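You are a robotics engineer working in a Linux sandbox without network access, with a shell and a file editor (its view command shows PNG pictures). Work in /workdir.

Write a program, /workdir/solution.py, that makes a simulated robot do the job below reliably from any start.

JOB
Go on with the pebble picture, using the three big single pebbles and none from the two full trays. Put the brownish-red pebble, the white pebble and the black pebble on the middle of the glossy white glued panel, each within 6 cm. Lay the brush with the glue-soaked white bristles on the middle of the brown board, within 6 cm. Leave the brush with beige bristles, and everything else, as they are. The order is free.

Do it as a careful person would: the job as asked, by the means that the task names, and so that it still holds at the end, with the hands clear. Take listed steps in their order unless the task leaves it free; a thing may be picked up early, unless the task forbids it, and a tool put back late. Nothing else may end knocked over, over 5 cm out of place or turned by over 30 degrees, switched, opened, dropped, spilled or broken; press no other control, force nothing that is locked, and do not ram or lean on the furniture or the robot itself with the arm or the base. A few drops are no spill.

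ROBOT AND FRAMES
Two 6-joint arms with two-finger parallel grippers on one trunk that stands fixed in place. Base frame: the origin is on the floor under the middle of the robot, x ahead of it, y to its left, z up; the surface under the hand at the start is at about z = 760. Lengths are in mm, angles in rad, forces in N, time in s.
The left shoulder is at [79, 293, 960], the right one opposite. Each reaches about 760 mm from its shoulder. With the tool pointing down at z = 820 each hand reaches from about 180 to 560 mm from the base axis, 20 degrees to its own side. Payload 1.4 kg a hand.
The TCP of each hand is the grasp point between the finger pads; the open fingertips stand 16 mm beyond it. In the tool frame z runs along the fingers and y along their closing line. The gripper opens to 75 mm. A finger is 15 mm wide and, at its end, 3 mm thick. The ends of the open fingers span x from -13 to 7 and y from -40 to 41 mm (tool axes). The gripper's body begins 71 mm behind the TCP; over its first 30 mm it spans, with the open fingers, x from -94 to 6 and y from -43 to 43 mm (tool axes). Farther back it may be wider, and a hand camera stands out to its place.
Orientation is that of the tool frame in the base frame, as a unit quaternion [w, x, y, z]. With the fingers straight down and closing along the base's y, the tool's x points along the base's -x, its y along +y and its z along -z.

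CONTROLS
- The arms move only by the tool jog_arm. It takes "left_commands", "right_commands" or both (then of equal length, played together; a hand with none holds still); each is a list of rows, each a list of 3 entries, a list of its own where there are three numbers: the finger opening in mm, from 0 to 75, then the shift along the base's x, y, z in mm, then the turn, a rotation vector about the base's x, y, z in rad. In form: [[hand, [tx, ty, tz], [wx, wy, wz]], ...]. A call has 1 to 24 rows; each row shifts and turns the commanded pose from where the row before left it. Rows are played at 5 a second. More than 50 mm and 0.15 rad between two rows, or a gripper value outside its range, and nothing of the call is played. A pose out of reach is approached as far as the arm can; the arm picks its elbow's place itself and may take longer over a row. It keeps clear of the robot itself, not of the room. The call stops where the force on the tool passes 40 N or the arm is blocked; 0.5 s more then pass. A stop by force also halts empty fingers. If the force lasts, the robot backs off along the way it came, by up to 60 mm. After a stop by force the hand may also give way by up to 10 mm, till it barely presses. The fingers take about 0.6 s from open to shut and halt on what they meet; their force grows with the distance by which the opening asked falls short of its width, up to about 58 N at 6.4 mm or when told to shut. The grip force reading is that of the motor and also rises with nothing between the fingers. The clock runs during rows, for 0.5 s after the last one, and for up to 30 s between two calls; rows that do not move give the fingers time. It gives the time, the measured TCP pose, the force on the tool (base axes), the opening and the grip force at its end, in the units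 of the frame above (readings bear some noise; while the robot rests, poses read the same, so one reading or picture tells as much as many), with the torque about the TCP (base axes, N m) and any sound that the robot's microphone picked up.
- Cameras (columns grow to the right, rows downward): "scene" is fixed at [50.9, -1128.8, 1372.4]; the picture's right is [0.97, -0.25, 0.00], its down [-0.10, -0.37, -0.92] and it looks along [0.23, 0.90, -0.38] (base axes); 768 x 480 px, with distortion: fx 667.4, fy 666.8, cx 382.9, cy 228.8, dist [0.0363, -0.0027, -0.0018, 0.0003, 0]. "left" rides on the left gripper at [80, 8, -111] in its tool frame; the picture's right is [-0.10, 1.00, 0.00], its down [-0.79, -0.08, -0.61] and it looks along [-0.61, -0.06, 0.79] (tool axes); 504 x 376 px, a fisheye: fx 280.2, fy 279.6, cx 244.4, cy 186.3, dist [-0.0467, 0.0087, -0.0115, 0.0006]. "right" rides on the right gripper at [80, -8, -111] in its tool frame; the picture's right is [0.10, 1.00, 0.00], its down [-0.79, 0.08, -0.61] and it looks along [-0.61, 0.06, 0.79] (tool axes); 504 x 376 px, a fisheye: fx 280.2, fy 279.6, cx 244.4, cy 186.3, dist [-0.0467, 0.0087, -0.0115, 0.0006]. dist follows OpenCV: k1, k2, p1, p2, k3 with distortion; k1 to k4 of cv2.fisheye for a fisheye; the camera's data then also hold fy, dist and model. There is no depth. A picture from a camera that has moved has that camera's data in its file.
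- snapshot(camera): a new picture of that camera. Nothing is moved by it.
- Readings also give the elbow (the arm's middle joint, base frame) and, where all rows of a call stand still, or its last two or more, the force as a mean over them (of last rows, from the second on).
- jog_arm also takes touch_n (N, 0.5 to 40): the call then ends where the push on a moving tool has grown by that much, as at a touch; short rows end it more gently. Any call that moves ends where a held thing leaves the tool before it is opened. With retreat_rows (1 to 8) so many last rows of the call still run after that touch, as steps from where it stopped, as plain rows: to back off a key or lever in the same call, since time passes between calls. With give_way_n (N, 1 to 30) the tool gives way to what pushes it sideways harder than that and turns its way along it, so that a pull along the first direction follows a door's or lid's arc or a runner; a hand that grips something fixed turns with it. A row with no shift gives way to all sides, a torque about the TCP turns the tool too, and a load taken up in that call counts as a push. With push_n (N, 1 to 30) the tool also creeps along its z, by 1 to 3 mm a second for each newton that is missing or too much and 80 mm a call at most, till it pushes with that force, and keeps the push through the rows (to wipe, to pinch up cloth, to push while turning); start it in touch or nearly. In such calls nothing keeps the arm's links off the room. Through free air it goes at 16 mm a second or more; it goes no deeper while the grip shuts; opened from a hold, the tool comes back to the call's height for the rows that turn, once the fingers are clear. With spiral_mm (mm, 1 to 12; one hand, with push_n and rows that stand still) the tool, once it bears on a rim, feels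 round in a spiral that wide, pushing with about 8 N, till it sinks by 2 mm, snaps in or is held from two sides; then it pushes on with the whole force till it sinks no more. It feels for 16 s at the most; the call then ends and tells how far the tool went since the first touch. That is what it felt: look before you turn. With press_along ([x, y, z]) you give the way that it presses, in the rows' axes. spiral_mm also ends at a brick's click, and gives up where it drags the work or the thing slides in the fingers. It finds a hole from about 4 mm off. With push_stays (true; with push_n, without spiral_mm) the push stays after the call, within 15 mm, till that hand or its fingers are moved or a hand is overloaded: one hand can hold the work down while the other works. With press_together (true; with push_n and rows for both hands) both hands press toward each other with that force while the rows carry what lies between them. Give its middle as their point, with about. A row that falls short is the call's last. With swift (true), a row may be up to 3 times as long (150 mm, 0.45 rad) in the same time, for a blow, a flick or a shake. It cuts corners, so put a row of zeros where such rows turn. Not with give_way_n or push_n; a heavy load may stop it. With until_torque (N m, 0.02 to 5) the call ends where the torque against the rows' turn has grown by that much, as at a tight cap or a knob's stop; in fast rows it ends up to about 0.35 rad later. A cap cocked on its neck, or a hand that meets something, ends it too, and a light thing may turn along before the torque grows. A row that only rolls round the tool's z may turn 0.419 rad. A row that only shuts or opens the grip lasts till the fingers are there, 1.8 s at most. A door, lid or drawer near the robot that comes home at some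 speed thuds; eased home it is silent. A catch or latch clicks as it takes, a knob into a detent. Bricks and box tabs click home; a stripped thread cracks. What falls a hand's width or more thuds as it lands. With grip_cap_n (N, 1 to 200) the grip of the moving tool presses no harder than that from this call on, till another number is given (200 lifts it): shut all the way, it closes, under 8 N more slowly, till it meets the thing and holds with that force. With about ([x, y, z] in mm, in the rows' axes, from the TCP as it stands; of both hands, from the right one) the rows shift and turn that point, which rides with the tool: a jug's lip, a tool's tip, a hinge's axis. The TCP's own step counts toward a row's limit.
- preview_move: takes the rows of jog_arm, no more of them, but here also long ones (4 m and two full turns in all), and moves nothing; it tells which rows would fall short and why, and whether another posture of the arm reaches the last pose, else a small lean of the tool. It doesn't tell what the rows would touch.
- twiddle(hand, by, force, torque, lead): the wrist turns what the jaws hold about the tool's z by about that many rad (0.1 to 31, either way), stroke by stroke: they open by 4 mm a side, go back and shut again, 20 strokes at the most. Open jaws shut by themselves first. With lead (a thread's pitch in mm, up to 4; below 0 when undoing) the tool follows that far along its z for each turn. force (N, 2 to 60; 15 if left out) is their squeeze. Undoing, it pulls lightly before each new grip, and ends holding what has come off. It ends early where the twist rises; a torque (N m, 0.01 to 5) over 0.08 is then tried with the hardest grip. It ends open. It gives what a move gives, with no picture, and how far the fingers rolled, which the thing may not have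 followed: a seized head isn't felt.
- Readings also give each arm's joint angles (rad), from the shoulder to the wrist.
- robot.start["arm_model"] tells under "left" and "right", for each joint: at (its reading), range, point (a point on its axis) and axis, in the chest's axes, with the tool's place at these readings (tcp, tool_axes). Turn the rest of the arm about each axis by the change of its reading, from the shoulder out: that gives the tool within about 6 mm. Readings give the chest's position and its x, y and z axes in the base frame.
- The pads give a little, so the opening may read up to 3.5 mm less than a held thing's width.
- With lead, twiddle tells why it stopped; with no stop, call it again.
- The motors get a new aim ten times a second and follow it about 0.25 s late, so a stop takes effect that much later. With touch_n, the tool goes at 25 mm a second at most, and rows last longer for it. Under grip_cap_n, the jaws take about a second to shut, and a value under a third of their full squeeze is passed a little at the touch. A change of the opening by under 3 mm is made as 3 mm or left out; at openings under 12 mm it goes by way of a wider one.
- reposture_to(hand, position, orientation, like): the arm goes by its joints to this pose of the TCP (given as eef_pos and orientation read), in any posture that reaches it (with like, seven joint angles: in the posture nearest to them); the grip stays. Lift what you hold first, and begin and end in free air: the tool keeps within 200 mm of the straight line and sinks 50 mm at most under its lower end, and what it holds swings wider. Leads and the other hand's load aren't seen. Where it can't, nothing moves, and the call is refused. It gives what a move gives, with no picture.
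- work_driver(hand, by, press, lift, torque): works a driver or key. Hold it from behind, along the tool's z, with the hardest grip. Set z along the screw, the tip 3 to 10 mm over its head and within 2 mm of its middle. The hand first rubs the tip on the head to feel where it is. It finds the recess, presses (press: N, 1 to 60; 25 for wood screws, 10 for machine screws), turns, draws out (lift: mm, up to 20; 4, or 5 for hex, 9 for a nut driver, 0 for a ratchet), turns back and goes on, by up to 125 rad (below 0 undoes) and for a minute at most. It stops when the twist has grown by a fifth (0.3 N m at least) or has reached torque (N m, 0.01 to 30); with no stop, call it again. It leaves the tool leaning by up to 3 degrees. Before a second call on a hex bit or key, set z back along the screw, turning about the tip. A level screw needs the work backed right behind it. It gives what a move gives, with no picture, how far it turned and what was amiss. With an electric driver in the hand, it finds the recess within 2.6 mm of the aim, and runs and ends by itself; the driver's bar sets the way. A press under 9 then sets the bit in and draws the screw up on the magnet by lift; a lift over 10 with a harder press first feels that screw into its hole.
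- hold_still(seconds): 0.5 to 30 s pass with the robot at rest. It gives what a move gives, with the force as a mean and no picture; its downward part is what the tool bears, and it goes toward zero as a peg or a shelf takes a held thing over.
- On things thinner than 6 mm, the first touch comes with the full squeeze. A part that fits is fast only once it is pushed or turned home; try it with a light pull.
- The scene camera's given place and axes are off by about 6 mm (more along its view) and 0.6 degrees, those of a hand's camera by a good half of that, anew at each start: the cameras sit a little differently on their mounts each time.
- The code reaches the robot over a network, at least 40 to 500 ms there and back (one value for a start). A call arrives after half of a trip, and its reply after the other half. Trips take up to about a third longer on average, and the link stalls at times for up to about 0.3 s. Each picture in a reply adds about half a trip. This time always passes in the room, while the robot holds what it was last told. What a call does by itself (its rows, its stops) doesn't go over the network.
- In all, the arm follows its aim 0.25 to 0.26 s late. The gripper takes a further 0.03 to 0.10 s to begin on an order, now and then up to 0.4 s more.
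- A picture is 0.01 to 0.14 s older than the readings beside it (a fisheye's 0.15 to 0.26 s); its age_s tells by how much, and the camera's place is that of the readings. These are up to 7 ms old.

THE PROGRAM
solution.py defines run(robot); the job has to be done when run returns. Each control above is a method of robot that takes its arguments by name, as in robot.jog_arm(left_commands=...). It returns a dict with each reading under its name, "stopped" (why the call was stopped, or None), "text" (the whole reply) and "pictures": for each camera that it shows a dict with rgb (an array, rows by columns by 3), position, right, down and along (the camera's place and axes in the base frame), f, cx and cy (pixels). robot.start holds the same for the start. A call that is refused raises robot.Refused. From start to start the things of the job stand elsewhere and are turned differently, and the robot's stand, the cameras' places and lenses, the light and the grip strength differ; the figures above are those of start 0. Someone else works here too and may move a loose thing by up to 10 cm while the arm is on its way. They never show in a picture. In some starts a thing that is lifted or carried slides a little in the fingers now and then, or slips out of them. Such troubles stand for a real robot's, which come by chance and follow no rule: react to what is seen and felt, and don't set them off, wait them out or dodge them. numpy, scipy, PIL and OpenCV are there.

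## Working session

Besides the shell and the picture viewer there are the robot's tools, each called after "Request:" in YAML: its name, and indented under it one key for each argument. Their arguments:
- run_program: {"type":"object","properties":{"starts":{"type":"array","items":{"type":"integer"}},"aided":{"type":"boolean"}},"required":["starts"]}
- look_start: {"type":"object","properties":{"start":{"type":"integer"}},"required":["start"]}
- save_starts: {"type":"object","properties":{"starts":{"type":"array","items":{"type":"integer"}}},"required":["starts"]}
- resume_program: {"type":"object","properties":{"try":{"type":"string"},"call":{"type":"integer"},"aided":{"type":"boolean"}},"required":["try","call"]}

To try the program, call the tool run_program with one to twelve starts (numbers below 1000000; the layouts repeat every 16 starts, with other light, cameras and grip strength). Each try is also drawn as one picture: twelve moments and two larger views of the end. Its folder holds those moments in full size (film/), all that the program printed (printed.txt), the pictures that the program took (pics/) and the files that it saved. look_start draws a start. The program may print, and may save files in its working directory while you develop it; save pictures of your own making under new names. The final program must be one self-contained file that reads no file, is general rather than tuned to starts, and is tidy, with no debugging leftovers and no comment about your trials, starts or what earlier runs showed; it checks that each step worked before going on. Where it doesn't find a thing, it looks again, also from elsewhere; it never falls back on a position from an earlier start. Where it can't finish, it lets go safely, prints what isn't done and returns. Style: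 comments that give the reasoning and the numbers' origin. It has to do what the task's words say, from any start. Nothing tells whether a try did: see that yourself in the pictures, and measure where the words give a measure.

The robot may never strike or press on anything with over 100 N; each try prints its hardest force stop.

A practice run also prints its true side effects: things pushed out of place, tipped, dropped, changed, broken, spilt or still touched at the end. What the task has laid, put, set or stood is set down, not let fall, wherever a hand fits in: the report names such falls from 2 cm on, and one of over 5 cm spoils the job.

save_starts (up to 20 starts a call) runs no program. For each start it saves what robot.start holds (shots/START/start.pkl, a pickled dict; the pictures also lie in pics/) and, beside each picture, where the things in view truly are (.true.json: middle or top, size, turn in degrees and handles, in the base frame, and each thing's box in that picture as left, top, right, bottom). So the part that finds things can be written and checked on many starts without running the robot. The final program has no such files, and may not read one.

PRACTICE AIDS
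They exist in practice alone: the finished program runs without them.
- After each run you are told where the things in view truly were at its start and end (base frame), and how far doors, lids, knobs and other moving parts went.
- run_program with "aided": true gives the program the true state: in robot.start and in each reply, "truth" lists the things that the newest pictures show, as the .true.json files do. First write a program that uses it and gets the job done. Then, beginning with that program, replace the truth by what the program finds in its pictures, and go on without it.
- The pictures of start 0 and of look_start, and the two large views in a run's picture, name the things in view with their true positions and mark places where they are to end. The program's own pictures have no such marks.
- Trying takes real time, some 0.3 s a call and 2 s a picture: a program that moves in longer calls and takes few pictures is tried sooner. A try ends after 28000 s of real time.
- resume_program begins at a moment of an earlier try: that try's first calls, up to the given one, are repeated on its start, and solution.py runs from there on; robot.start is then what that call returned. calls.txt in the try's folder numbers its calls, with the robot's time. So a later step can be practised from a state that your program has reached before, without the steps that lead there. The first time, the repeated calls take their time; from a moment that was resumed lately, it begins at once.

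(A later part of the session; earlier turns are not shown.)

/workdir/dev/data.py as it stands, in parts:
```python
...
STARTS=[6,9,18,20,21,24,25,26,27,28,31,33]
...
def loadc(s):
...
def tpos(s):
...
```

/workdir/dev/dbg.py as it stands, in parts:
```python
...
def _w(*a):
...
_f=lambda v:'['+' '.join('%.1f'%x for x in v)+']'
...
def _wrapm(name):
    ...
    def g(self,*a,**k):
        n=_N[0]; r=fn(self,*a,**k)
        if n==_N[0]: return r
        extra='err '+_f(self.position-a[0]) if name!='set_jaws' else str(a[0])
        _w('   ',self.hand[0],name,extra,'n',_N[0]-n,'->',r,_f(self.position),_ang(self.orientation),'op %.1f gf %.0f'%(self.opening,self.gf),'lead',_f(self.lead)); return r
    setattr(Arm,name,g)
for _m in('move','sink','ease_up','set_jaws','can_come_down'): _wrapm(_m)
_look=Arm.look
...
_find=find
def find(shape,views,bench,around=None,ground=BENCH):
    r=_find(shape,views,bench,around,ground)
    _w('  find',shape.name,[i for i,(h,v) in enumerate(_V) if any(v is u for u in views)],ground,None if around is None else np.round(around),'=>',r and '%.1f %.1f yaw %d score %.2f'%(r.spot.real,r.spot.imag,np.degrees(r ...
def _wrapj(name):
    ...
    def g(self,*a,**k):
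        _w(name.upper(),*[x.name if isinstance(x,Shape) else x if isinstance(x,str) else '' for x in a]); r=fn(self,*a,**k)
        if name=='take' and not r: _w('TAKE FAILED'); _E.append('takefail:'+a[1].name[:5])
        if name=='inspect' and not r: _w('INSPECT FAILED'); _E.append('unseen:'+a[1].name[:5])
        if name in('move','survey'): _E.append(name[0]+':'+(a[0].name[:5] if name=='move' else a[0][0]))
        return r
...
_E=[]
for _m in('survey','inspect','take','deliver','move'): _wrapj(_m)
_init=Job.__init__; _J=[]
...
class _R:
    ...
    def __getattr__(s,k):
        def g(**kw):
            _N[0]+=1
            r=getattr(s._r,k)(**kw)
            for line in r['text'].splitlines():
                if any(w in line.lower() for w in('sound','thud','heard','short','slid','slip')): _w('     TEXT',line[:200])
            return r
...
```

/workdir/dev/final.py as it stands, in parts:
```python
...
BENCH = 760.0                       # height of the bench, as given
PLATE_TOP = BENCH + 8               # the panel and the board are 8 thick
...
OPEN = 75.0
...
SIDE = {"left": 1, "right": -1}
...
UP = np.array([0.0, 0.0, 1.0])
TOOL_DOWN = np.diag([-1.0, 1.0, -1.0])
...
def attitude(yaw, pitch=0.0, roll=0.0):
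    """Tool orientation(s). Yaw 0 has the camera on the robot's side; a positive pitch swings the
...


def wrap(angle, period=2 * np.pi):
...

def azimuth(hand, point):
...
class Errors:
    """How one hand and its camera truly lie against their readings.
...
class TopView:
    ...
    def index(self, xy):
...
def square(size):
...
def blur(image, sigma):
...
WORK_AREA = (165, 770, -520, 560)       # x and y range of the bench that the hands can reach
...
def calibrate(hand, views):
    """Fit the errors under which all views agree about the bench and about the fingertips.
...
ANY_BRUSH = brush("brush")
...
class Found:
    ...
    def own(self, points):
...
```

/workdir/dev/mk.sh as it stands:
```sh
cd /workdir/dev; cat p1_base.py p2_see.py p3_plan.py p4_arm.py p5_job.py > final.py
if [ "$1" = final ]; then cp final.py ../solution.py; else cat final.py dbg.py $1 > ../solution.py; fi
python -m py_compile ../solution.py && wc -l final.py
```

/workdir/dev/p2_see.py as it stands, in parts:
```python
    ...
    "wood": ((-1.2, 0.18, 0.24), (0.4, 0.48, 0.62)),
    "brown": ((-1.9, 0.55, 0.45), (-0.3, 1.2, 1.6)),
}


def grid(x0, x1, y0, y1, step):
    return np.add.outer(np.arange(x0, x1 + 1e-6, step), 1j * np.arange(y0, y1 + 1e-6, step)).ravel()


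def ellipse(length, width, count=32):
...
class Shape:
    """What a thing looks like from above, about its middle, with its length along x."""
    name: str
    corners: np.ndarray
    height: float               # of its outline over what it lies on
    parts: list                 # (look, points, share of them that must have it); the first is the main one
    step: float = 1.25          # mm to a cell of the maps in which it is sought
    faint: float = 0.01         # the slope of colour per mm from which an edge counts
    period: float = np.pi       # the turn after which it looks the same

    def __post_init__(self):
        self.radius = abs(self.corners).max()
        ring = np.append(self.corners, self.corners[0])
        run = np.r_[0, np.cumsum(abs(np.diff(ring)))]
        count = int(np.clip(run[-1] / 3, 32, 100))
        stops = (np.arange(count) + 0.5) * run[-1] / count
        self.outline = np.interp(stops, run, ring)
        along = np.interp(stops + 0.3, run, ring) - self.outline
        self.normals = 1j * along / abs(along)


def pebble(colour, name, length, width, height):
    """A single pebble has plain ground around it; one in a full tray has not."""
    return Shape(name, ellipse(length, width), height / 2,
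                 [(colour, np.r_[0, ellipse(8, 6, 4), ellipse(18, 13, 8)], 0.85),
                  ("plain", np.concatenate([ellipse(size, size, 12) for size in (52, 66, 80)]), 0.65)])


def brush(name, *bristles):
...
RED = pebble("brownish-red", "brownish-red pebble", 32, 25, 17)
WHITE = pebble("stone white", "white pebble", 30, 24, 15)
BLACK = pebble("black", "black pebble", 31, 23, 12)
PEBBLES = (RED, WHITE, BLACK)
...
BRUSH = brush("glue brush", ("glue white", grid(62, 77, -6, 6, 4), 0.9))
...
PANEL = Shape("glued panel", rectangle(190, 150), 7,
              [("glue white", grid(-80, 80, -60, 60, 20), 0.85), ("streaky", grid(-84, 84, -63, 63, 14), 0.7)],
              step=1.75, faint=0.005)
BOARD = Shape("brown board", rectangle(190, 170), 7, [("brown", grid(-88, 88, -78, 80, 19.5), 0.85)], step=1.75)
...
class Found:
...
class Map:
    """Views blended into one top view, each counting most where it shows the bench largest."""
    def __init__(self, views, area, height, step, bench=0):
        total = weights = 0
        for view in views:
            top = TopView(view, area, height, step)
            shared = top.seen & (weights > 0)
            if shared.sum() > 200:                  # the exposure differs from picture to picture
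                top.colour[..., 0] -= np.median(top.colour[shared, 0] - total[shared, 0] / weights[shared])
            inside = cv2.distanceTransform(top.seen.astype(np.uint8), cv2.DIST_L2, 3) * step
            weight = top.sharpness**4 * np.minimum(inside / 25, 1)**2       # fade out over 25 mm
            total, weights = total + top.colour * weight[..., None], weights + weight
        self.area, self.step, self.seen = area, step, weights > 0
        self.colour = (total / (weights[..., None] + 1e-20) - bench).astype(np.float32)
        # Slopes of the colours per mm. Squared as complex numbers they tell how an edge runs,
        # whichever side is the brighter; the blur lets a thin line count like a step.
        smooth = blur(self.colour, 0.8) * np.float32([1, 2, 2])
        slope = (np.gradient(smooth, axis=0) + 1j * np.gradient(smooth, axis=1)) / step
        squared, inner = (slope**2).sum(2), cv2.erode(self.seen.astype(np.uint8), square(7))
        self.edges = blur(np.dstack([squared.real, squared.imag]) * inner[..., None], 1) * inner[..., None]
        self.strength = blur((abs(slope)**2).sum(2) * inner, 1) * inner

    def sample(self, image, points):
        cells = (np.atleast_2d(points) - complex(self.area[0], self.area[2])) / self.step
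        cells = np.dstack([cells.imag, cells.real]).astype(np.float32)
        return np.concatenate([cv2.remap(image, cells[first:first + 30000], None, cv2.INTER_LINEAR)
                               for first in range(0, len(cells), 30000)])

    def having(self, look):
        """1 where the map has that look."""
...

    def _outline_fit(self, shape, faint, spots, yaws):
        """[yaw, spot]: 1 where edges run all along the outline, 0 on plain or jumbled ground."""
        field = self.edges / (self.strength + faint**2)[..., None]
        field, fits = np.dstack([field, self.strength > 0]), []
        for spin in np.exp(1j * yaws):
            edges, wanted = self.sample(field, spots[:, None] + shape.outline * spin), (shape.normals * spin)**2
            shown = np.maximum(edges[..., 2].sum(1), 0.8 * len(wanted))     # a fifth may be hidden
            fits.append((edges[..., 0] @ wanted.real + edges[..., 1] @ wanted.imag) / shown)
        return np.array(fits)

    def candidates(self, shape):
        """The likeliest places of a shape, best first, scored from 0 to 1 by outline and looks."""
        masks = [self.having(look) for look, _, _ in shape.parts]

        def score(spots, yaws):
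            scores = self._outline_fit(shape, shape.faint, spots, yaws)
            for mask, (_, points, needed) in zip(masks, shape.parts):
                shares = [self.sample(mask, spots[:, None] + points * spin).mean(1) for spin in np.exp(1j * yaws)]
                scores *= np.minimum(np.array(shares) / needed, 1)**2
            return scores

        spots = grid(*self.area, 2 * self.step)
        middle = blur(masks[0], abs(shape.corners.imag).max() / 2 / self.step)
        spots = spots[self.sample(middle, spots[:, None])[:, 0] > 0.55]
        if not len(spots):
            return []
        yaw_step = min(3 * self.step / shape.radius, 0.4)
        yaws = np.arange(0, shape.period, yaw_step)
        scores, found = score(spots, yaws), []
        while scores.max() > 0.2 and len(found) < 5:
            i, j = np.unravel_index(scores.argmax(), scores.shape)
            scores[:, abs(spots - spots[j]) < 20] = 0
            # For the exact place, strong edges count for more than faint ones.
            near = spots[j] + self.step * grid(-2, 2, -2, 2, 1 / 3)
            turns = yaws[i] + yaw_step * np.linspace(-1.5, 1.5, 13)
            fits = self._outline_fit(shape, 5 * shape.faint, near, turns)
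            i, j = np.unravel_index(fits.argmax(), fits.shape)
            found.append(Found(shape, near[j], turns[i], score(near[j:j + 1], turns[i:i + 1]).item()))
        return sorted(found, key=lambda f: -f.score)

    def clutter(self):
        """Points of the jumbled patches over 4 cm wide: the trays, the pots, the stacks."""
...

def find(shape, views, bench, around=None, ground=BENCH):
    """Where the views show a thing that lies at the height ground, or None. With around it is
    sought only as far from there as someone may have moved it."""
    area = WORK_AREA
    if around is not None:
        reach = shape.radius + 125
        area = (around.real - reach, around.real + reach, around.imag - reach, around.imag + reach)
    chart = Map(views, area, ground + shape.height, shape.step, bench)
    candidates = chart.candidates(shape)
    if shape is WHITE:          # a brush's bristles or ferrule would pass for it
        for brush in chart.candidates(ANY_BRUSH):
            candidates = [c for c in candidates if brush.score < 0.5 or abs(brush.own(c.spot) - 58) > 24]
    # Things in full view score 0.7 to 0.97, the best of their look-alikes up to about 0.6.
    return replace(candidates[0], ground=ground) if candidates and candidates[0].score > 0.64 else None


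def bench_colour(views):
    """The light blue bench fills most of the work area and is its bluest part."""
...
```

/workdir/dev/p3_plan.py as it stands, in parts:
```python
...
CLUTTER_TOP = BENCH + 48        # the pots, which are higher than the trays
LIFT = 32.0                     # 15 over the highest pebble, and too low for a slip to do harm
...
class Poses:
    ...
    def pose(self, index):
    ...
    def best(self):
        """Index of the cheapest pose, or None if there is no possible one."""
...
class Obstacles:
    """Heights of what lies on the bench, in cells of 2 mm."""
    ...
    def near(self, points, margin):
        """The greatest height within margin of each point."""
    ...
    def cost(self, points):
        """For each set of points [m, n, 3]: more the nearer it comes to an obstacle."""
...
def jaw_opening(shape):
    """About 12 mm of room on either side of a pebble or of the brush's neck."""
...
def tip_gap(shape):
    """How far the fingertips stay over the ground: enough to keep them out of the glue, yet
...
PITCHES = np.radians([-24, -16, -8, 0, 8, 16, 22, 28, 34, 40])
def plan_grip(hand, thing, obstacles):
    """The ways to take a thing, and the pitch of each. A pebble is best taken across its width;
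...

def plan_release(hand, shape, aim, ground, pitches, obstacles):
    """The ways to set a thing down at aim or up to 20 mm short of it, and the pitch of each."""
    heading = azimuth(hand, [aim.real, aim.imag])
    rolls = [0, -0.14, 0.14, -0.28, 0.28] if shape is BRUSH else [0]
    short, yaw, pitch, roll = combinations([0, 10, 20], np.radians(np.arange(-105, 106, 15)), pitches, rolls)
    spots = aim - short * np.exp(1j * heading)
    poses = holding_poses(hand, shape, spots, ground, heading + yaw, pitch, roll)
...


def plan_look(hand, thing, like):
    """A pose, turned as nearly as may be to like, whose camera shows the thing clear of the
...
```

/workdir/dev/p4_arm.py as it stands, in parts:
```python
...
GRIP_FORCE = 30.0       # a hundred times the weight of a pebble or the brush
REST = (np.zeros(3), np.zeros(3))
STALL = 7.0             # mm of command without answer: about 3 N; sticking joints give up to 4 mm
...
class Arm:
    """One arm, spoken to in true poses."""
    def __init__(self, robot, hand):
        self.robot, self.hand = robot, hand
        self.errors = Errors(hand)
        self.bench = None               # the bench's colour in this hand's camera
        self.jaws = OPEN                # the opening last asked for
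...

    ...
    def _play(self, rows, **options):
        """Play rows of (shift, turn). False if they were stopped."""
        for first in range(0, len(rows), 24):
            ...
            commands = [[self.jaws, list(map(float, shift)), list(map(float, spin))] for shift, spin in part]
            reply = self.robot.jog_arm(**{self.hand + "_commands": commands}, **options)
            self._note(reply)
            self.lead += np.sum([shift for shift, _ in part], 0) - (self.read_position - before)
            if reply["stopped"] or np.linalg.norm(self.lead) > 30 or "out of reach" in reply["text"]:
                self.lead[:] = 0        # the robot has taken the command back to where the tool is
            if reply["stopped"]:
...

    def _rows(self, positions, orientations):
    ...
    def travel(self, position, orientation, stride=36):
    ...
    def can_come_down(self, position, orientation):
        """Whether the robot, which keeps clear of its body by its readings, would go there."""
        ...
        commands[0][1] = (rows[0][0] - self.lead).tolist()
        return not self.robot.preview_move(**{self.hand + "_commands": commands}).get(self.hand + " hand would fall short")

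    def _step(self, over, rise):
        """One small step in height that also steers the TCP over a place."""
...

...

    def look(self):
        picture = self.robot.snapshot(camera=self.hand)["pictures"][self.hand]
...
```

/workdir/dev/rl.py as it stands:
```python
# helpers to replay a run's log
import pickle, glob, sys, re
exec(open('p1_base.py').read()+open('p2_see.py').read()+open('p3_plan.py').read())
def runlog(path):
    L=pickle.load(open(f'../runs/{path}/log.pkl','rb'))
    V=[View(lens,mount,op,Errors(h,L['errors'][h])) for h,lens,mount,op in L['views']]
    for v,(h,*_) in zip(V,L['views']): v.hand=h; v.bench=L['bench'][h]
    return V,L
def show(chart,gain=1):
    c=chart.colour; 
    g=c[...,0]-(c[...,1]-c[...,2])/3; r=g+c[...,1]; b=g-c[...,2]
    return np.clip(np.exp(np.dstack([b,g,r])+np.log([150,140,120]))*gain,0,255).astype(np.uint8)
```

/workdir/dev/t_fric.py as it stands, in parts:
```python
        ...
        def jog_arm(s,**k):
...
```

View /tmp/a.png

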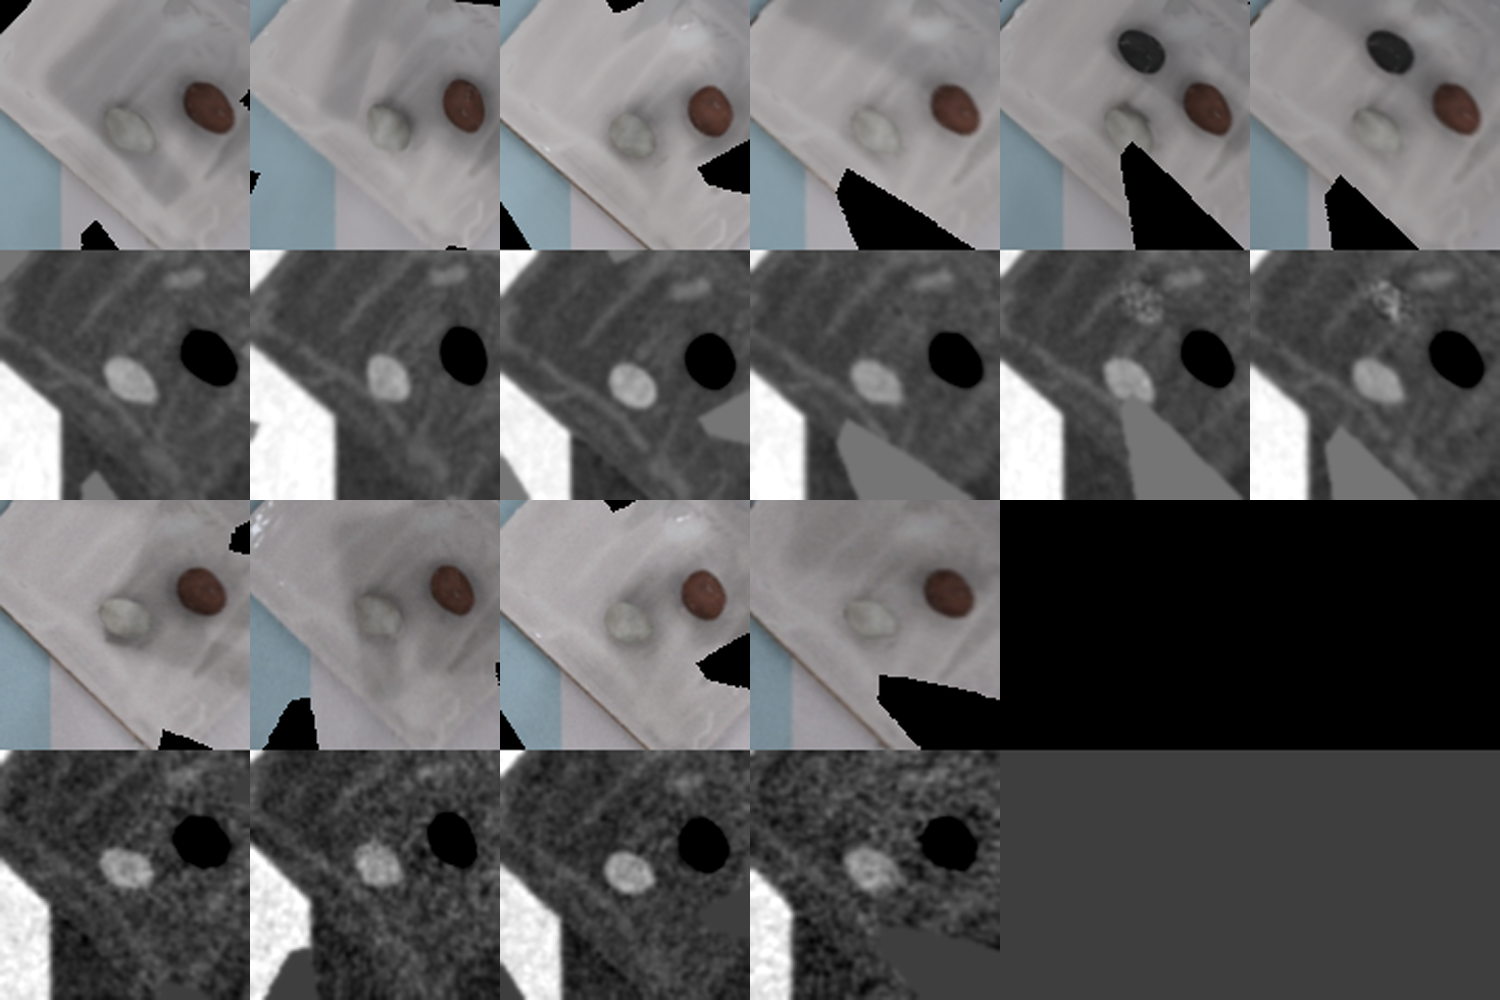

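```bash
cd /workdir/dev; export OMP_NUM_THREADS=1; cat c6.py; nproc; python - <<'E'
import re
s=open('p2_see.py').read()
old=s[s.index("        # Slopes of the colours per mm."):s.index("    def sample(self")]
new='''        self.strength = self.edges(ALL_COLOURS)[1]

    def edges(self, mix):
        """Direction and strength of the edges in a mix of the colours. Slopes per mm, squared as
        complex numbers, tell how an edge runs whichever side is the brighter; the blur lets a
        thin line count like a step."""
        smooth = np.dstack([blur(self.colour @ np.float32(weights), sigma) for weights, sigma in mix])
        slope = (np.gradient(smooth, axis=0) + 1j * np.gradient(smooth, axis=1)) / self.step
        squared, inner = (slope**2).sum(2), cv2.erode(self.seen.astype(np.uint8), square(7))
        direction = blur(np.dstack([squared.real, squared.imag]) * inner[..., None], 1) * inner[..., None]
        return direction, blur((abs(slope)**2).sum(2) * inner, 1) * inner

'''
s=s.replace(old,new)
s=s.replace('''    def _outline_fit(self, shape, faint, spots, yaws):
        """[yaw, spot]: 1 where edges run all along the outline, 0 on plain or jumbled ground."""
        field = self.edges / (self.strength + faint**2)[..., None]
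        field, fits = np.dstack([field, self.strength > 0]), []
''','''    def _outline_fit(self, shape, field, spots, yaws):
        """[yaw, spot]: 1 where edges run all along the outline, 0 on plain or jumbled ground."""
        fits = []
''')
s=s.replace('''        masks = [self.having(look) for look, _, _ in shape.parts]

        def score(spots, yaws):
            scores = self._outline_fit(shape, shape.faint, spots, yaws)''','''        masks = [self.having(look) for look, _, _ in shape.parts]
        direction, strength = self.edges(shape.mix)
        # All edges count alike for the score; for the exact place the strong ones count for more.
        all_edges, strong_edges = (np.dstack([direction / (strength + faint**2)[..., None], strength > 0])
                                   for faint in (shape.faint, 5 * shape.faint))

        def score(spots, yaws):
            scores = self._outline_fit(shape, all_edges, spots, yaws)''')
s=s.replace('''            # For the exact place, strong edges count for more than faint ones.
''','')
s=s.replace("self._outline_fit(shape, 5 * shape.faint, near, turns)","self._outline_fit(shape, strong_edges, near, turns)")
s=s.replace('''    "brown": ((-1.9, 0.55, 0.45), (-0.3, 1.2, 1.6)),
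}
''','''    "brown": ((-1.9, 0.55, 0.45), (-0.3, 1.2, 1.6)),
}
# Mixes of the colours in which outlines are sought, each with its blur in cells. Yellow less red
# is blind to shadows and gleams, and sets the white pebble off from the white panel by 0.05.
ALL_COLOURS = (((1, 0, 0), 0.8), ((0, 2, 0), 0.8), ((0, 0, 2), 0.8))
TINT = (((0, -7, 7), 1.5),)
''')
s=s.replace('''    period: float = np.pi       # the turn after which it looks the same
''','''    period: float = np.pi       # the turn after which it looks the same
    mix: tuple = ALL_COLOURS
''')
s=s.replace('def pebble(colour, name, length, width, height):','def pebble(colour, name, length, width, height, mix=ALL_COLOURS):')
s=s.replace('for size in (52, 66, 80)]), 0.65)])','for size in (52, 66, 80)]), 0.65)], mix=mix)')
s=s.replace('"white pebble", 30, 24, 15)','"white pebble", 30, 24, 15, TINT)')
s=s.replace("self.colour = (total / (weights[..., None] + 1e-20) - bench).astype(np.float32)","self.colour = (total / (weights[..., None] + 1e-20) - bench).astype(np.float32)")
open('p2_see.py','w').write(s)
E
cat > d3.py <<'E'
exec(open('rl.py').read())
import data
from multiprocessing import Pool
MIX={'all':ALL_COLOURS,'t1.5':(((0,-7,7),1.5),),'t2':(((0,-9,9),2),),'t1.5+l':(((0,-7,7),1.5),((0.3,0,0),1.0)),'t+all':(((0,-7,7),1.5),((0.3,0,0),1.0),((0,1.5,1.5),1.0))}
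def sc(ch,true):
    out=[]
    for k,m in MIX.items():
        WHITE.mix=m; c=ch.candidates(WHITE)
        t=[x for x in c if abs(x.spot-true)<14]; f=[x for x in c if abs(x.spot-true)>=14]
        out.append('%.2f/%.2f'%(t[0].score if t else 0,f[0].score if f else 0))
    return ' '.join(out)
def surv(s):
    V=data.loadc(s); T=data.tpos(s); o=[]
    for h in V:
        b=bench_colour(V[h]); ch=Map(V[h],WORK_AREA,BENCH+7.5,1.25,b)
        o.append(f'{s} {h[0]} '+sc(ch,T['white pebble'][0]))
    return '\n'.join(o)
print(list(MIX))
for run,idx,a in (('009_start0',(20,21,22,23,26,27),550-171j),('009_start2',(20,21,22,23),509-116j),('009_start0',(18,19),224+81j),('009_start2',(18,19),302+9j)):
    V,L=runlog(run)
    for i in idx:
        r=140
        print(run,i,sc(Map([V[i]],(a.real-r,a.real+r,a.imag-r,a.imag+r),775.5 if a.real>400 else 767.5,1.25,V[i].bench),a))
with Pool(4) as p: print('\n'.join(p.map(surv,data.STARTS)))
E
python d3.py 2>&1 | grep -v Warn
```

```text
from data import *
for s in STARTS:
    V=loadc(s); D=tpos(s)
    for h in V:
        b=bench_colour(V[h]); t0=time.process_time(); line=''
        for sh in PEBBLES+[BRUSH,PANEL,BOARD]:
            m=Map(V[h],WORK_AREA,BENCH+sh.height,sh.step,b)
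            C=m.candidates(sh); p,y=D.get(sh.name,(0,0))
            if sh is PEBBLES[1]:
                B=[f for f in m.candidates(ANY_BRUSH) if f.score>.6]
                C=[c for c in C if not any(abs(f.own(c.spot).imag)<14 and 25<f.own(c.spot).real<88 for f in B)]
            good=[c for c in C if abs(c.spot-p)<20]; bad=[c for c in C if abs(c.spot-p)>=20 and (sh not in [BRUSH] or abs(c.spot-p)>60)]
            line+=(' %.2f %4.1f %3.0f'%(good[0].score,abs(good[0].spot-p),np.degrees(wrap(good[0].yaw-y,sh.period))) if good else ' '+'-'*13)+(' x%.2f|'%bad[0].score if bad else '      |')
            if bad and bad[0].score>.6: line+=str(np.round(bad[0].spot))
        print('%2d'%s,h[0],line,'%.1fs'%(time.process_time()-t0))
1
['all', 't1.5', 't2', 't1.5+l', 't+all']
009_start0 20 0.54/0.46 0.79/0.38 0.82/0.38 0.78/0.37 0.78/0.38
009_start0 21 0.53/0.41 0.88/0.34 0.90/0.38 0.87/0.34 0.87/0.34
009_start0 22 0.72/0.39 0.93/0.43 0.93/0.54 0.92/0.43 0.92/0.43
009_start0 23 0.58/0.41 0.81/0.39 0.84/0.41 0.81/0.38 0.81/0.38
009_start0 26 0.67/0.32 0.79/0.37 0.81/0.39 0.78/0.38 0.78/0.39
009_start0 27 0.52/0.43 0.77/0.45 0.80/0.45 0.77/0.45 0.77/0.45
009_start2 20 0.63/0.35 0.81/0.41 0.85/0.48 0.81/0.42 0.80/0.42
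009_start2 21 0.59/0.40 0.86/0.37 0.89/0.42 0.85/0.39 0.84/0.37
009_start2 22 0.71/0.42 0.91/0.44 0.93/0.46 0.91/0.44 0.91/0.43
009_start2 23 0.59/0.35 0.81/0.49 0.88/0.54 0.81/0.49 0.80/0.48
009_start0 18 0.86/0.00 0.87/0.00 0.89/0.00 0.87/0.00 0.89/0.00
009_start0 19 0.84/0.00 0.87/0.00 0.89/0.00 0.87/0.00 0.89/0.00
009_start2 18 0.86/0.62 0.84/0.69 0.88/0.75 0.84/0.68 0.88/0.68
009_start2 19 0.84/0.60 0.83/0.65 0.86/0.69 0.83/0.64 0.88/0.66
6 l 0.85/0.61 0.89/0.77 0.91/0.80 0.89/0.75 0.91/0.74
6 r 0.81/0.66 0.89/0.80 0.92/0.80 0.88/0.75 0.92/0.70
9 l 0.85/0.72 0.72/0.83 0.81/0.86 0.73/0.82 0.89/0.80
9 r 0.80/0.57 0.81/0.76 0.86/0.82 0.81/0.74 0.84/0.74
18 l 0.83/0.61 0.87/0.74 0.89/0.78 0.86/0.72 0.90/0.71
18 r 0.88/0.69 0.91/0.83 0.92/0.85 0.91/0.82 0.92/0.80
20 l 0.79/0.63 0.83/0.75 0.86/0.80 0.83/0.75 0.85/0.73
20 r 0.88/0.72 0.88/0.82 0.91/0.86 0.88/0.81 0.91/0.77
21 l 0.89/0.59 0.88/0.76 0.91/0.79 0.88/0.74 0.93/0.73
21 r 0.82/0.69 0.82/0.75 0.85/0.79 0.82/0.75 0.86/0.73
24 l 0.76/0.69 0.58/0.83 0.69/0.85 0.64/0.82 0.82/0.80
24 r 0.85/0.72 0.86/0.81 0.89/0.85 0.86/0.80 0.88/0.78
25 l 0.85/0.76 0.91/0.77 0.93/0.80 0.90/0.76 0.93/0.75
25 r 0.84/0.63 0.86/0.74 0.89/0.76 0.85/0.72 0.88/0.70
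26 l 0.77/0.62 0.65/0.79 0.73/0.83 0.65/0.78 0.79/0.76
26 r 0.81/0.67 0.79/0.78 0.85/0.82 0.79/0.78 0.85/0.78
27 l 0.88/0.64 0.90/0.76 0.92/0.78 0.89/0.75 0.92/0.74
27 r 0.82/0.75 0.80/0.81 0.85/0.83 0.80/0.81 0.86/0.80
28 l 0.85/0.61 0.90/0.78 0.92/0.80 0.90/0.76 0.92/0.75
28 r 0.86/0.64 0.90/0.74 0.91/0.77 0.89/0.73 0.90/0.73
31 l 0.80/0.65 0.87/0.77 0.89/0.80 0.86/0.76 0.89/0.75
31 r 0.88/0.73 0.88/0.83 0.90/0.85 0.88/0.83 0.91/0.81
33 l 0.88/0.69 0.89/0.78 0.91/0.82 0.89/0.78 0.92/0.76
33 r 0.89/0.60 0.87/0.56 0.89/0.62 0.87/0.59 0.90/0.59
```

```bash
cd /workdir/dev; export OMP_NUM_THREADS=1; python - <<'E'
s=open('d3.py').read()
s=s.replace("""    out=[]
""","""    out=[]; B=[b for b in ch.candidates(ANY_BRUSH) if b.score>=.5]
""").replace("c=ch.candidates(WHITE)","c=[x for x in ch.candidates(WHITE) if all(abs(b.own(x.spot)-58)>24 for b in B)]")
s=s.replace("out.append('%.2f/%.2f'%(t[0].score if t else 0,f[0].score if f else 0))","out.append('%.2f/%.2f %-12s'%(t[0].score if t else 0,f[0].score if f else 0,np.round(f[0].spot) if f and f[0].score>.58 else ''))")
s=s.replace(s[s.index("MIX="):s.index("def sc")],"MIX={'all':ALL_COLOURS,'t+all':(((0,-7,7),1.5),((0.3,0,0),1.0),((0,1.5,1.5),1.0)),'x':(((0,-6,6),1.5),((0.5,0,0),0.8),((0,2,2),0.8))}\n")
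open('d3.py','w').write(s)
E
python d3.py 2>&1 | grep -v Warn
```

```text
['all', 't+all', 'x']
009_start0 20 0.54/0.46              0.78/0.38              0.76/0.36             
009_start0 21 0.53/0.41              0.87/0.34              0.82/0.33             
009_start0 22 0.72/0.39              0.92/0.43              0.89/0.45             
009_start0 23 0.58/0.41              0.81/0.38              0.78/0.37             
009_start0 26 0.67/0.32              0.78/0.39              0.74/0.38             
009_start0 27 0.52/0.43              0.77/0.45              0.73/0.45             
009_start2 20 0.63/0.35              0.80/0.42              0.78/0.40             
009_start2 21 0.59/0.40              0.84/0.37              0.79/0.31             
009_start2 22 0.71/0.42              0.91/0.43              0.89/0.41             
009_start2 23 0.59/0.35              0.80/0.48              0.77/0.46             
009_start0 18 0.86/0.00              0.89/0.00              0.90/0.00             
009_start0 19 0.84/0.00              0.89/0.00              0.89/0.00             
009_start2 18 0.86/0.62 (217+92j)    0.88/0.68 (216+92j)    0.89/0.67 (217+92j)   
009_start2 19 0.84/0.60 (217+92j)    0.88/0.66 (217+91j)    0.89/0.65 (216+92j)   
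6 l 0.85/0.41              0.91/0.41              0.91/0.39             
6 r 0.81/0.38              0.92/0.40              0.92/0.38             
9 l 0.85/0.38              0.89/0.45              0.90/0.43             
9 r 0.80/0.56              0.84/0.47              0.85/0.44             
18 l 0.83/0.56              0.90/0.43              0.91/0.46             
18 r 0.88/0.44              0.92/0.39              0.92/0.38             
20 l 0.79/0.35              0.85/0.38              0.85/0.43             
20 r 0.88/0.39              0.91/0.42              0.92/0.38             
21 l 0.89/0.34              0.93/0.46              0.93/0.43             
21 r 0.82/0.37              0.86/0.45              0.88/0.44             
24 l 0.76/0.53              0.82/0.44              0.84/0.54             
24 r 0.85/0.45              0.88/0.46              0.89/0.43             
25 l 0.85/0.76 (670+490j)   0.93/0.46              0.93/0.54             
25 r 0.84/0.58 (650-461j)   0.88/0.40              0.88/0.43             
26 l 0.77/0.32              0.79/0.39              0.83/0.35             
26 r 0.81/0.41              0.85/0.48              0.87/0.45             
27 l 0.88/0.53              0.92/0.48              0.93/0.49             
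27 r 0.82/0.35              0.86/0.58 (664+331j)   0.88/0.55             
28 l 0.85/0.47              0.92/0.43              0.93/0.43             
28 r 0.86/0.38              0.90/0.38              0.90/0.36             
31 l 0.80/0.56              0.89/0.47              0.89/0.48             
31 r 0.88/0.43              0.91/0.46              0.92/0.42             
33 l 0.88/0.32              0.92/0.38              0.92/0.36             
33 r 0.89/0.34              0.90/0.49              0.91/0.44             
```

```bash
cd /workdir/dev; export OMP_NUM_THREADS=1; python - <<'E'
def sub(f,pairs):
    s=open(f).read()
    for a,b in pairs:
        assert s.count(a)==1,(f,a,s.count(a))
        s=s.replace(a,b)
    open(f,'w').write(s)
sub('p2_see.py',[
('TINT = (((0, -7, 7), 1.5),)','MOSTLY_TINT = (((0, -7, 7), 1.5), ((0.4, 0, 0), 0.8), ((0, 1.7, 1.7), 0.8))'),
('30, 24, 15, TINT)','30, 24, 15, MOSTLY_TINT)'),
('def find(shape, views, bench, around=None, ground=BENCH):','def find(shape, views, bench, around, ground, glue_brush):'),
('''        for brush in chart.candidates(ANY_BRUSH):
            candidates = [c for c in candidates if brush.score < 0.5 or abs(brush.own(c.spot) - 58) > 24]
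''','''        brushes = [b for b in chart.candidates(ANY_BRUSH) if b.score > 0.5] + [glue_brush] * bool(glue_brush)
        candidates = [c for c in candidates if all(abs(b.own(c.spot) - 60) > 22 for b in brushes)]
'''),
])
sub('p4_arm.py',[
('''            reply = self.robot.jog_arm(**{self.hand + "_commands": commands}, **options)
''','''            try:
                reply = self.robot.jog_arm(**{self.hand + "_commands": commands}, **options)
            except self.robot.Refused:
                return False
'''),
('"""Play rows of (shift, turn). False if they were stopped."""','"""Play rows of (shift, turn). False if they were stopped or refused."""'),
('''        return not self.robot.preview_move(**{self.hand + "_commands": commands}).get(self.hand + " hand would fall short")
''','''        try:
            reply = self.robot.preview_move(**{self.hand + "_commands": commands})
        except self.robot.Refused:
            return False
        return not reply.get(self.hand + " hand would fall short")
'''),
])
s=open('p4_arm.py').read()
a=s.index('    def _step(self'); b=s.index('    def look(self')
s=s[:a]+'''    def _step(self, rise, over=None):
        """One small step in height. With over it also steers the TCP over that place."""
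        aside = (0, 0) if over is None else np.clip(0.7 * (over - self.position)[:2], -5, 5)
        return self._play(self._rows([self.position + [*aside, rise]], [self.orientation]))

    def sink(self, height, depth, over=None):
        """Come down towards a height until the tool rests on something. False if there is
        nothing down to depth below it."""
        mark, idle = self.position[2], -12.0        # friction first has to change sides
        for _ in range(40):
            if self.position[2] < height - depth:
                break
            drop = np.clip((self.position[2] - height) / 3, 2.5, 5)
            moved_on = self._step(-drop, over)
            idle += drop
            if self.position[2] < mark - 1.2:
                mark, idle = self.position[2], 0.0
            if idle > STALL or not moved_on:
                return True
        return False

    def ease_up(self, over, gap):
        """After a touch, hover gap above it, exactly over a place."""
        height = self.position[2] + gap
        self._step(STALL + 3, over)
        for _ in range(10):
            if self.position[2] > height - 0.7:
                break
            self._step(2, over)
        # Taking the upward pull off again keeps the jaws from climbing over a round pebble.
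        self._step(-5, over)
        for _ in range(6):
            too_high = self.position[2] > height + 1.2
            if not too_high and np.linalg.norm((self.position - over)[:2]) < 1.5:
                break
            self._step(-2 * too_high, over)

    def relax(self):
        """Take the command back to the tool, so that it stays put when its support goes."""
        self._play([(-self.lead, np.zeros(3)), REST])

    def wait(self):
        """The jaws start late and take a second to shut; this gives them time to settle."""
        self._play([REST])

    def set_jaws(self, opening):
        if opening != self.jaws:
            self.jaws = float(opening)
            self._play([REST], grip_cap_n=GRIP_FORCE)
            self.wait()

'''+s[b:]
open('p4_arm.py','w').write(s)
E
cat > p5_job.py <<'E'


# ---------------------------------------------------------------------------------------------
# The job

GOALS = {RED: PANEL, WHITE: PANEL, BLACK: PANEL, BRUSH: BOARD}
ON_GOAL = 50.0          # the job's 60, less the error of measuring it
# Poses (x, y, z, yaw, pitch) of the left hand for its survey; the right hand's are mirrored. The
# first three look along the beam, which would hide the near strip from any other side; the rest
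# differ in height, reach and turn, so that each joint's error shows.
SURVEY = [(300, 330, 985, -1.57, 0), (300, 170, 985, -1.57, 0), (290, 20, 965, -1.57, 0), (330, 130, 980, 0, 0),
          (430, 130, 890, 0, 0), (470, 170, 890, -1.7, 0), (490, 120, 880, -0.4, 0.3)]
SURVEY_SHIFTS = [(0, 0, 0), (-25, 45, -25), (15, -30, -30)]     # a new survey looks from elsewhere
PARKED = (300, 400, 980)        # high and to its own side, out of the other arm's way
FREE_AIR = 880.0                # from this height of the TCP on, the hand is over everything in reach


def flat(position):
    return complex(position[0], position[1])


def angles_between(orientations, orientation):
    return Rotation.from_matrix(orientations @ orientation.T).magnitude()


def nearer_hand(spot):
    return "left" if spot.imag > 0 else "right"


class Job:
    def __init__(self, robot):
        self.arms = {hand: Arm(robot, hand) for hand in SIDE}
        self.known = {}                             # shape: where it was last seen or left
        self.surveys = {hand: 0 for hand in SIDE}
        self.clutter = {}                           # hand: the points that it saw
        self.bad_grips = []                         # (spot, orientation, what that grip costs from now on)

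    # ---- looking

    def rise(self, arm):
        if arm.position[2] < FREE_AIR - 10:
            arm.travel([*arm.position[:2], FREE_AIR], arm.orientation)

    def park(self, arm):
        place = np.array(PARKED) * [1, SIDE[arm.hand], 1]
        for _ in range(3):
            if np.linalg.norm(arm.position - place) > 40:
                self.rise(arm)
                arm.travel(place, TOOL_DOWN)

    def use(self, hand):
        """That arm, once the other one is out of its way."""
        self.park(self.arms["left" if hand == "right" else "right"])
        return self.arms[hand]

    def ground_at(self, spot):
        for plate in (self.known.get(PANEL), self.known.get(BOARD)):
            if plate:
                own, corner = plate.own(spot), plate.shape.corners[0]
                if abs(own.real) < corner.real and abs(own.imag) < corner.imag:
                    return PLATE_TOP
        return BENCH

    def obstacles(self, but):
        things = [thing for shape, thing in self.known.items() if shape is not but]
        return Obstacles(things, np.concatenate(list(self.clutter.values())))

    def recognise(self, arm, shape, views, around=None):
        """Find a thing in views and note its place. What it lies on decides the plane of the map."""
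        def seek(around, ground):
            return find(shape, views, arm.bench, around, ground, self.known.get(BRUSH))

        movable = shape in GOALS
        thing = seek(around, self.ground_at(around) if movable and around is not None else BENCH)
        if thing and movable and self.ground_at(thing.spot) != thing.ground:
            thing = seek(thing.spot, self.ground_at(thing.spot)) or thing
        if thing:
            self.known[shape] = thing
        return thing

    def survey(self, hand, shapes):
        """Photograph the bench, learn the hand's errors from it, and find these shapes."""
        arm, side, views = self.use(hand), SIDE[hand], []
        shift = SURVEY_SHIFTS[self.surveys[hand] % len(SURVEY_SHIFTS)]
        self.surveys[hand] += 1
        self.rise(arm)
        arm.set_jaws(OPEN)
        for *position, yaw, pitch in SURVEY:
            arm.travel(np.add(position, shift) * [1, side, 1], attitude(yaw * side, pitch))
            views.append(arm.look())
        if not arm.calibrated:
            arm.errors, agreeing = calibrate(hand, views)
            arm.calibrated = agreeing > 50          # four for each unknown; good fits have 130 or more
            arm.bench = bench_colour(views)
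            self.clutter[hand] = Map(views, WORK_AREA, BENCH + 10, 2, arm.bench).clutter()
        for shape in shapes:
            self.recognise(arm, shape, views)

    def inspect(self, arm, shape, like=None):
        """Look closely where a thing should be, from up to three sides. Returns it, or None."""
        thing, views = self.known[shape], []
        poses = plan_look(arm.hand, thing, arm.orientation if like is None else like)
        arm.set_jaws(OPEN)
        while len(views) < 3 and (i := poses.best()) is not None:
            arm.travel(*poses.pose(i))
            views.append(arm.look())
            seen = self.recognise(arm, shape, views[-1:], thing.spot)
            if seen or (len(views) > 1 and (seen := self.recognise(arm, shape, views, thing.spot))):
                return seen
            poses.cost[angles_between(poses.orientation, poses.orientation[i]) < 0.9] = np.inf
        del self.known[shape]
        return None

    def search(self, shape):
        """Make sure that a thing's place is known, by new surveys if need be."""
        for hand in sorted(SIDE, key=self.surveys.get):
            if shape not in self.known:
                self.survey(hand, [other for other in (PANEL, BOARD, *GOALS) if other not in self.known])
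        return shape in self.known

    def check(self, arm, shapes):
        """See anew where these things lie."""
        for shape in shapes:
            if shape in self.known:
                self.inspect(arm, shape)

    # ---- deciding

    def on_goal(self, shape):
        thing, goal = self.known.get(shape), self.known.get(GOALS[shape])
        return bool(thing and goal) and abs(thing.spot - goal.spot) < ON_GOAL

    def aim(self, hand, shape):
        """The brush goes to the very middle. The pebbles go to a triangle 28 from it, which
        leaves room for the fingers; its far corners come first, so that none is reached over."""
        middle = self.known[GOALS[shape]].spot
        if shape is BRUSH:
            return middle
        outward = np.exp(1j * azimuth(hand, [middle.real, middle.imag]))
        others = [self.known[other].spot for other in PEBBLES if other is not shape and other in self.known]
        places = middle + 28 * outward * np.exp(1j * np.radians([60, -60, 180, 120, -120, 0]))
        return max(places, key=lambda place: min([abs(place - other) for other in others] + [40]))

    def meeting_place(self, shape, obstacles):
        """A free spot between the arms, for a thing that no hand can both take and deliver."""
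        places = grid(280, 380, -60, 60, 20)
        heights = obstacles.near(places[:, None] + ellipse(*[2 * shape.radius] * 2), 30).max(1)
        return places[np.lexsort((abs(places.imag), heights))[0]]

    def plan(self, shape, hands):
        """The cheapest (hand, pose of the grip, pose of the release), or None."""
        thing, obstacles, plans = self.known[shape], self.obstacles(shape), []
        for detour in (False, True):
            for hand in hands:
                aim = self.meeting_place(shape, obstacles) if detour else self.aim(hand, shape)
                grips, grip_pitch = plan_grip(hand, thing, obstacles)
                for spot, orientation, price in self.bad_grips:
                    if abs(spot - thing.spot) < 12:
                        grips.cost += price * np.maximum(1 - angles_between(grips.orientation, orientation) / 0.3, 0)
                releases, release_pitch = plan_release(hand, shape, aim, self.ground_at(aim), obstacles)
                # A pebble may be set down tilted; the long brush has to stay level.
                for pitches in PITCHES[:, None] if shape is BRUSH else [PITCHES]:
                    grip_cost = np.where(np.isin(grip_pitch, pitches), grips.cost, np.inf)
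                    release_cost = np.where(np.isin(release_pitch, pitches), releases.cost, np.inf)
                    plans.append((grip_cost.min() + release_cost.min(), hand,
                                  grips.pose(grip_cost.argmin()), releases.pose(release_cost.argmin())))
            cost, *best = min(plans, key=lambda plan: plan[0])
            if np.isfinite(cost):
                return best
        return None

    # ---- handling

    def take(self, arm, shape, position, orientation):
        """Grip a thing from above and lift it. False, with the hand open again, if that failed."""
        thing = self.known[shape]
        if arm.travel(position + LIFT * UP, orientation, stride=25):
            # A last look: it may have been moved while the hand came down.
            if seen := self.recognise(arm, shape, [arm.look()], thing.spot):
                shift = seen.spot - thing.spot
                if abs(shift) > 8 or (shape is BRUSH and abs(wrap(seen.yaw - thing.yaw)) > 0.15):
                    return False
                position = position + [shift.real, shift.imag, 0]
            # The ground is felt for, as its height is known to 3 mm only. A touch well above it
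            # means that a finger has come down on something.
            if arm.sink(position[2], 12, position) and arm.position[2] < position[2] - tip_gap(shape) + 5.5:
                arm.ease_up(position, tip_gap(shape))
                arm.set_jaws(0)
                low, high = (7, 22) if shape is BRUSH else (10, 33)     # its widths; the pads give by 3.5
                if low < arm.opening < high:
                    arm.move(position + (LIFT + 4) * UP, orientation, stride=12)
                    return True
        self.bad_grips.append((thing.spot, orientation, 4))
        self.let_go(arm)
        return False

    def let_go(self, arm):
        """Open just enough to clear what is between the fingers, and rise."""
        arm.relax()
        arm.set_jaws(max(arm.jaws, min(max(arm.opening, 20) + 14, OPEN)))
        arm.move(arm.position + (LIFT + 4) * UP, arm.orientation, stride=12)

    def carry(self, arm, shape, position, orientation):
        """Bring a held thing over a pose, low unless clutter is in the way. False if it didn't get there."""
        stops = [(position + LIFT * UP, orientation)]
        way = np.linspace(flat(arm.position), flat(position), 60)
        if self.obstacles(shape).near(way, 20).max() >= CLUTTER_TOP:
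            height = CLUTTER_TOP + LIFT + 4         # the load hangs 20 below the TCP
            stops = [([*arm.position[:2], height], arm.orientation), ([*position[:2], height], orientation)] + stops
        for _ in range(3):
            if arm.holding and all(arm.travel(*stop, stride=25) for stop in stops):
                return arm.holding
            arm.wait()
        return False

    def deliver(self, arm, shape, release, grip):
        """Set a held thing down at the release or, if the way is blocked, where it was taken.
        Wherever it ends, by a slip too, its likely place is noted."""
        arrived = self.carry(arm, shape, *release)
        if arm.holding:
            if not arrived:
                self.carry(arm, shape, *grip)
            # Pressing on, or steering, would shove the light plate about and dip the fingers in glue.
            arm.sink(release[0][2] if arrived else grip[0][2], 1.5)
        spot = flat(arm.position + 8 * arm.orientation[:, 2])
        yaw = self.known[shape].yaw + Rotation.from_matrix(arm.orientation @ grip[1].T).as_rotvec()[2]
        self.known[shape] = Found(shape, spot, yaw, 0, self.ground_at(spot))
        self.let_go(arm)

    def move(self, shape):
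        """One attempt to bring a thing to its goal."""
        hands = [hand for hand, arm in self.arms.items() if arm.calibrated]
        if not (hands and self.search(shape) and self.search(GOALS[shape])) or self.on_goal(shape):
            return
        if not (plan := self.plan(shape, hands)):
            del self.known[shape]       # out of reach as it was seen; a new survey may see it better
            return
        hand, (_, orientation), _ = plan
        arm, expected = self.use(hand), self.known[shape].spot
        seen = self.inspect(arm, shape, orientation)
        # A thing that has been moved is seen at a slant; the next attempt looks at it squarely.
        if not seen or abs(seen.spot - expected) > 25:
            return
        arm.set_jaws(jaw_opening(shape))
        for _ in range(25):
            if not (plan := self.plan(shape, [hand])):
                return
            _, grip, release = plan
            if arm.can_come_down(*grip):
                if self.take(arm, shape, *grip):
                    self.deliver(arm, shape, release, grip)
                    self.check(arm, [shape, GOALS[shape]])
                return
            self.bad_grips.append((seen.spot, grip[1], 6))

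    def run(self):
        for hand, arm in self.arms.items():
            while not arm.calibrated and self.surveys[hand] < len(SURVEY_SHIFTS):
                self.survey(hand, [PANEL, BOARD, *GOALS])
        for _ in range(3):
            for shape in GOALS:
                for _ in range(5):
                    if not self.on_goal(shape):
                        self.move(shape)
            # A later step, or someone else, may have shifted what was done earlier.
            for goal in (BOARD, PANEL):
                if self.search(goal):
                    things = [shape for shape in GOALS if GOALS[shape] is goal and self.on_goal(shape)]
                    self.check(self.use(nearer_hand(self.known[goal].spot)), [goal, *things])
            if all(map(self.on_goal, GOALS)):
                break
        for arm in self.arms.values():
            self.park(arm)


def run(robot):
    job = Job(robot)
    job.run()
    for shape, goal in GOALS.items():
        if not job.on_goal(shape):
            print(f"Not done: the {shape.name} was not seen on the middle of the {goal.name}.")
E
python - <<'E'
def sub(f,pairs):
    s=open(f).read()
    for a,b in pairs:
        assert s.count(a)==1,(f,a,s.count(a))
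        s=s.replace(a,b)
    open(f,'w').write(s)
sub('p3_plan.py',[('def plan_release(hand, shape, aim, ground, pitches, obstacles):','def plan_release(hand, shape, aim, ground, obstacles):'),('15)), pitches, rolls)','15)), PITCHES, rolls)')])
sub('p4_arm.py',[('''        self.errors = Errors(hand)
''','''        self.errors, self.calibrated = Errors(hand), False
''')])
sub('dbg.py',[("extra='err '+_f(self.position-a[0]) if name!='set_jaws' else str(a[0])","extra='dz %.1f'%(self.position[2]-a[0]) if name=='sink' else '' if name=='relax' else 'err '+_f(self.position-a[0]) if name!='set_jaws' else str(a[0])"),
("('move','sink','ease_up','set_jaws','can_come_down')","('move','sink','ease_up','set_jaws','can_come_down','relax')"),
("""def find(shape,views,bench,around=None,ground=BENCH):
    r=_find(shape,views,bench,around,ground)""","""def find(shape,views,bench,around,ground,gb):
    r=_find(shape,views,bench,around,ground,gb)"""),
("'take','deliver','move'): _wrapj","'take','deliver','move','carry'): _wrapj"),
("        if name=='inspect' and not r","        if name=='carry' and not r: _w('CARRY FAILED'); _E.append('carryfail:'+a[1].name[:5])\n        if name=='inspect' and not r"),
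("            r=getattr(s._r,k)(**kw)\n","            try: r=getattr(s._r,k)(**kw)\n            except s.Refused as e: _w('REFUSED',e); _E.append('REFUSED'); raise\n"),
])
E
cat > d4.py <<'E'
import data,sys
from data import *
for s in STARTS:
    V=loadc(s); T=tpos(s); cl=[]
    for h in V: cl.append(Map(V[h],WORK_AREA,BENCH+10,2,bench_colour(V[h])).clutter())
    cl=np.concatenate(cl); o=[]
    for n in ('brownish-red pebble','white pebble','black pebble','glue brush'):
        g=T.get('brown board' if n=='glue brush' else 'glued panel')
        if n not in T or g is None: o.append('  -'); continue
        way=np.linspace(T[n][0],g[0],60); o.append('%4d'%abs(way[:,None]-cl).min())
    print(s,*o)
E
python d4.py 2>&1 | grep -v Warn; bash mk.sh
```

```text
6  155  155  154  117
9  171  171  167  132
18  212  212  195  170
20  240  240  223  170
21  205  205   64  204
24  178  178   96  206
25  171  171  164  132
26  135  135   65  101
27  205  205  153  143
28  156  156  156  200
31  155  239   89  153
33  171  171  171  115
1195 final.py
```

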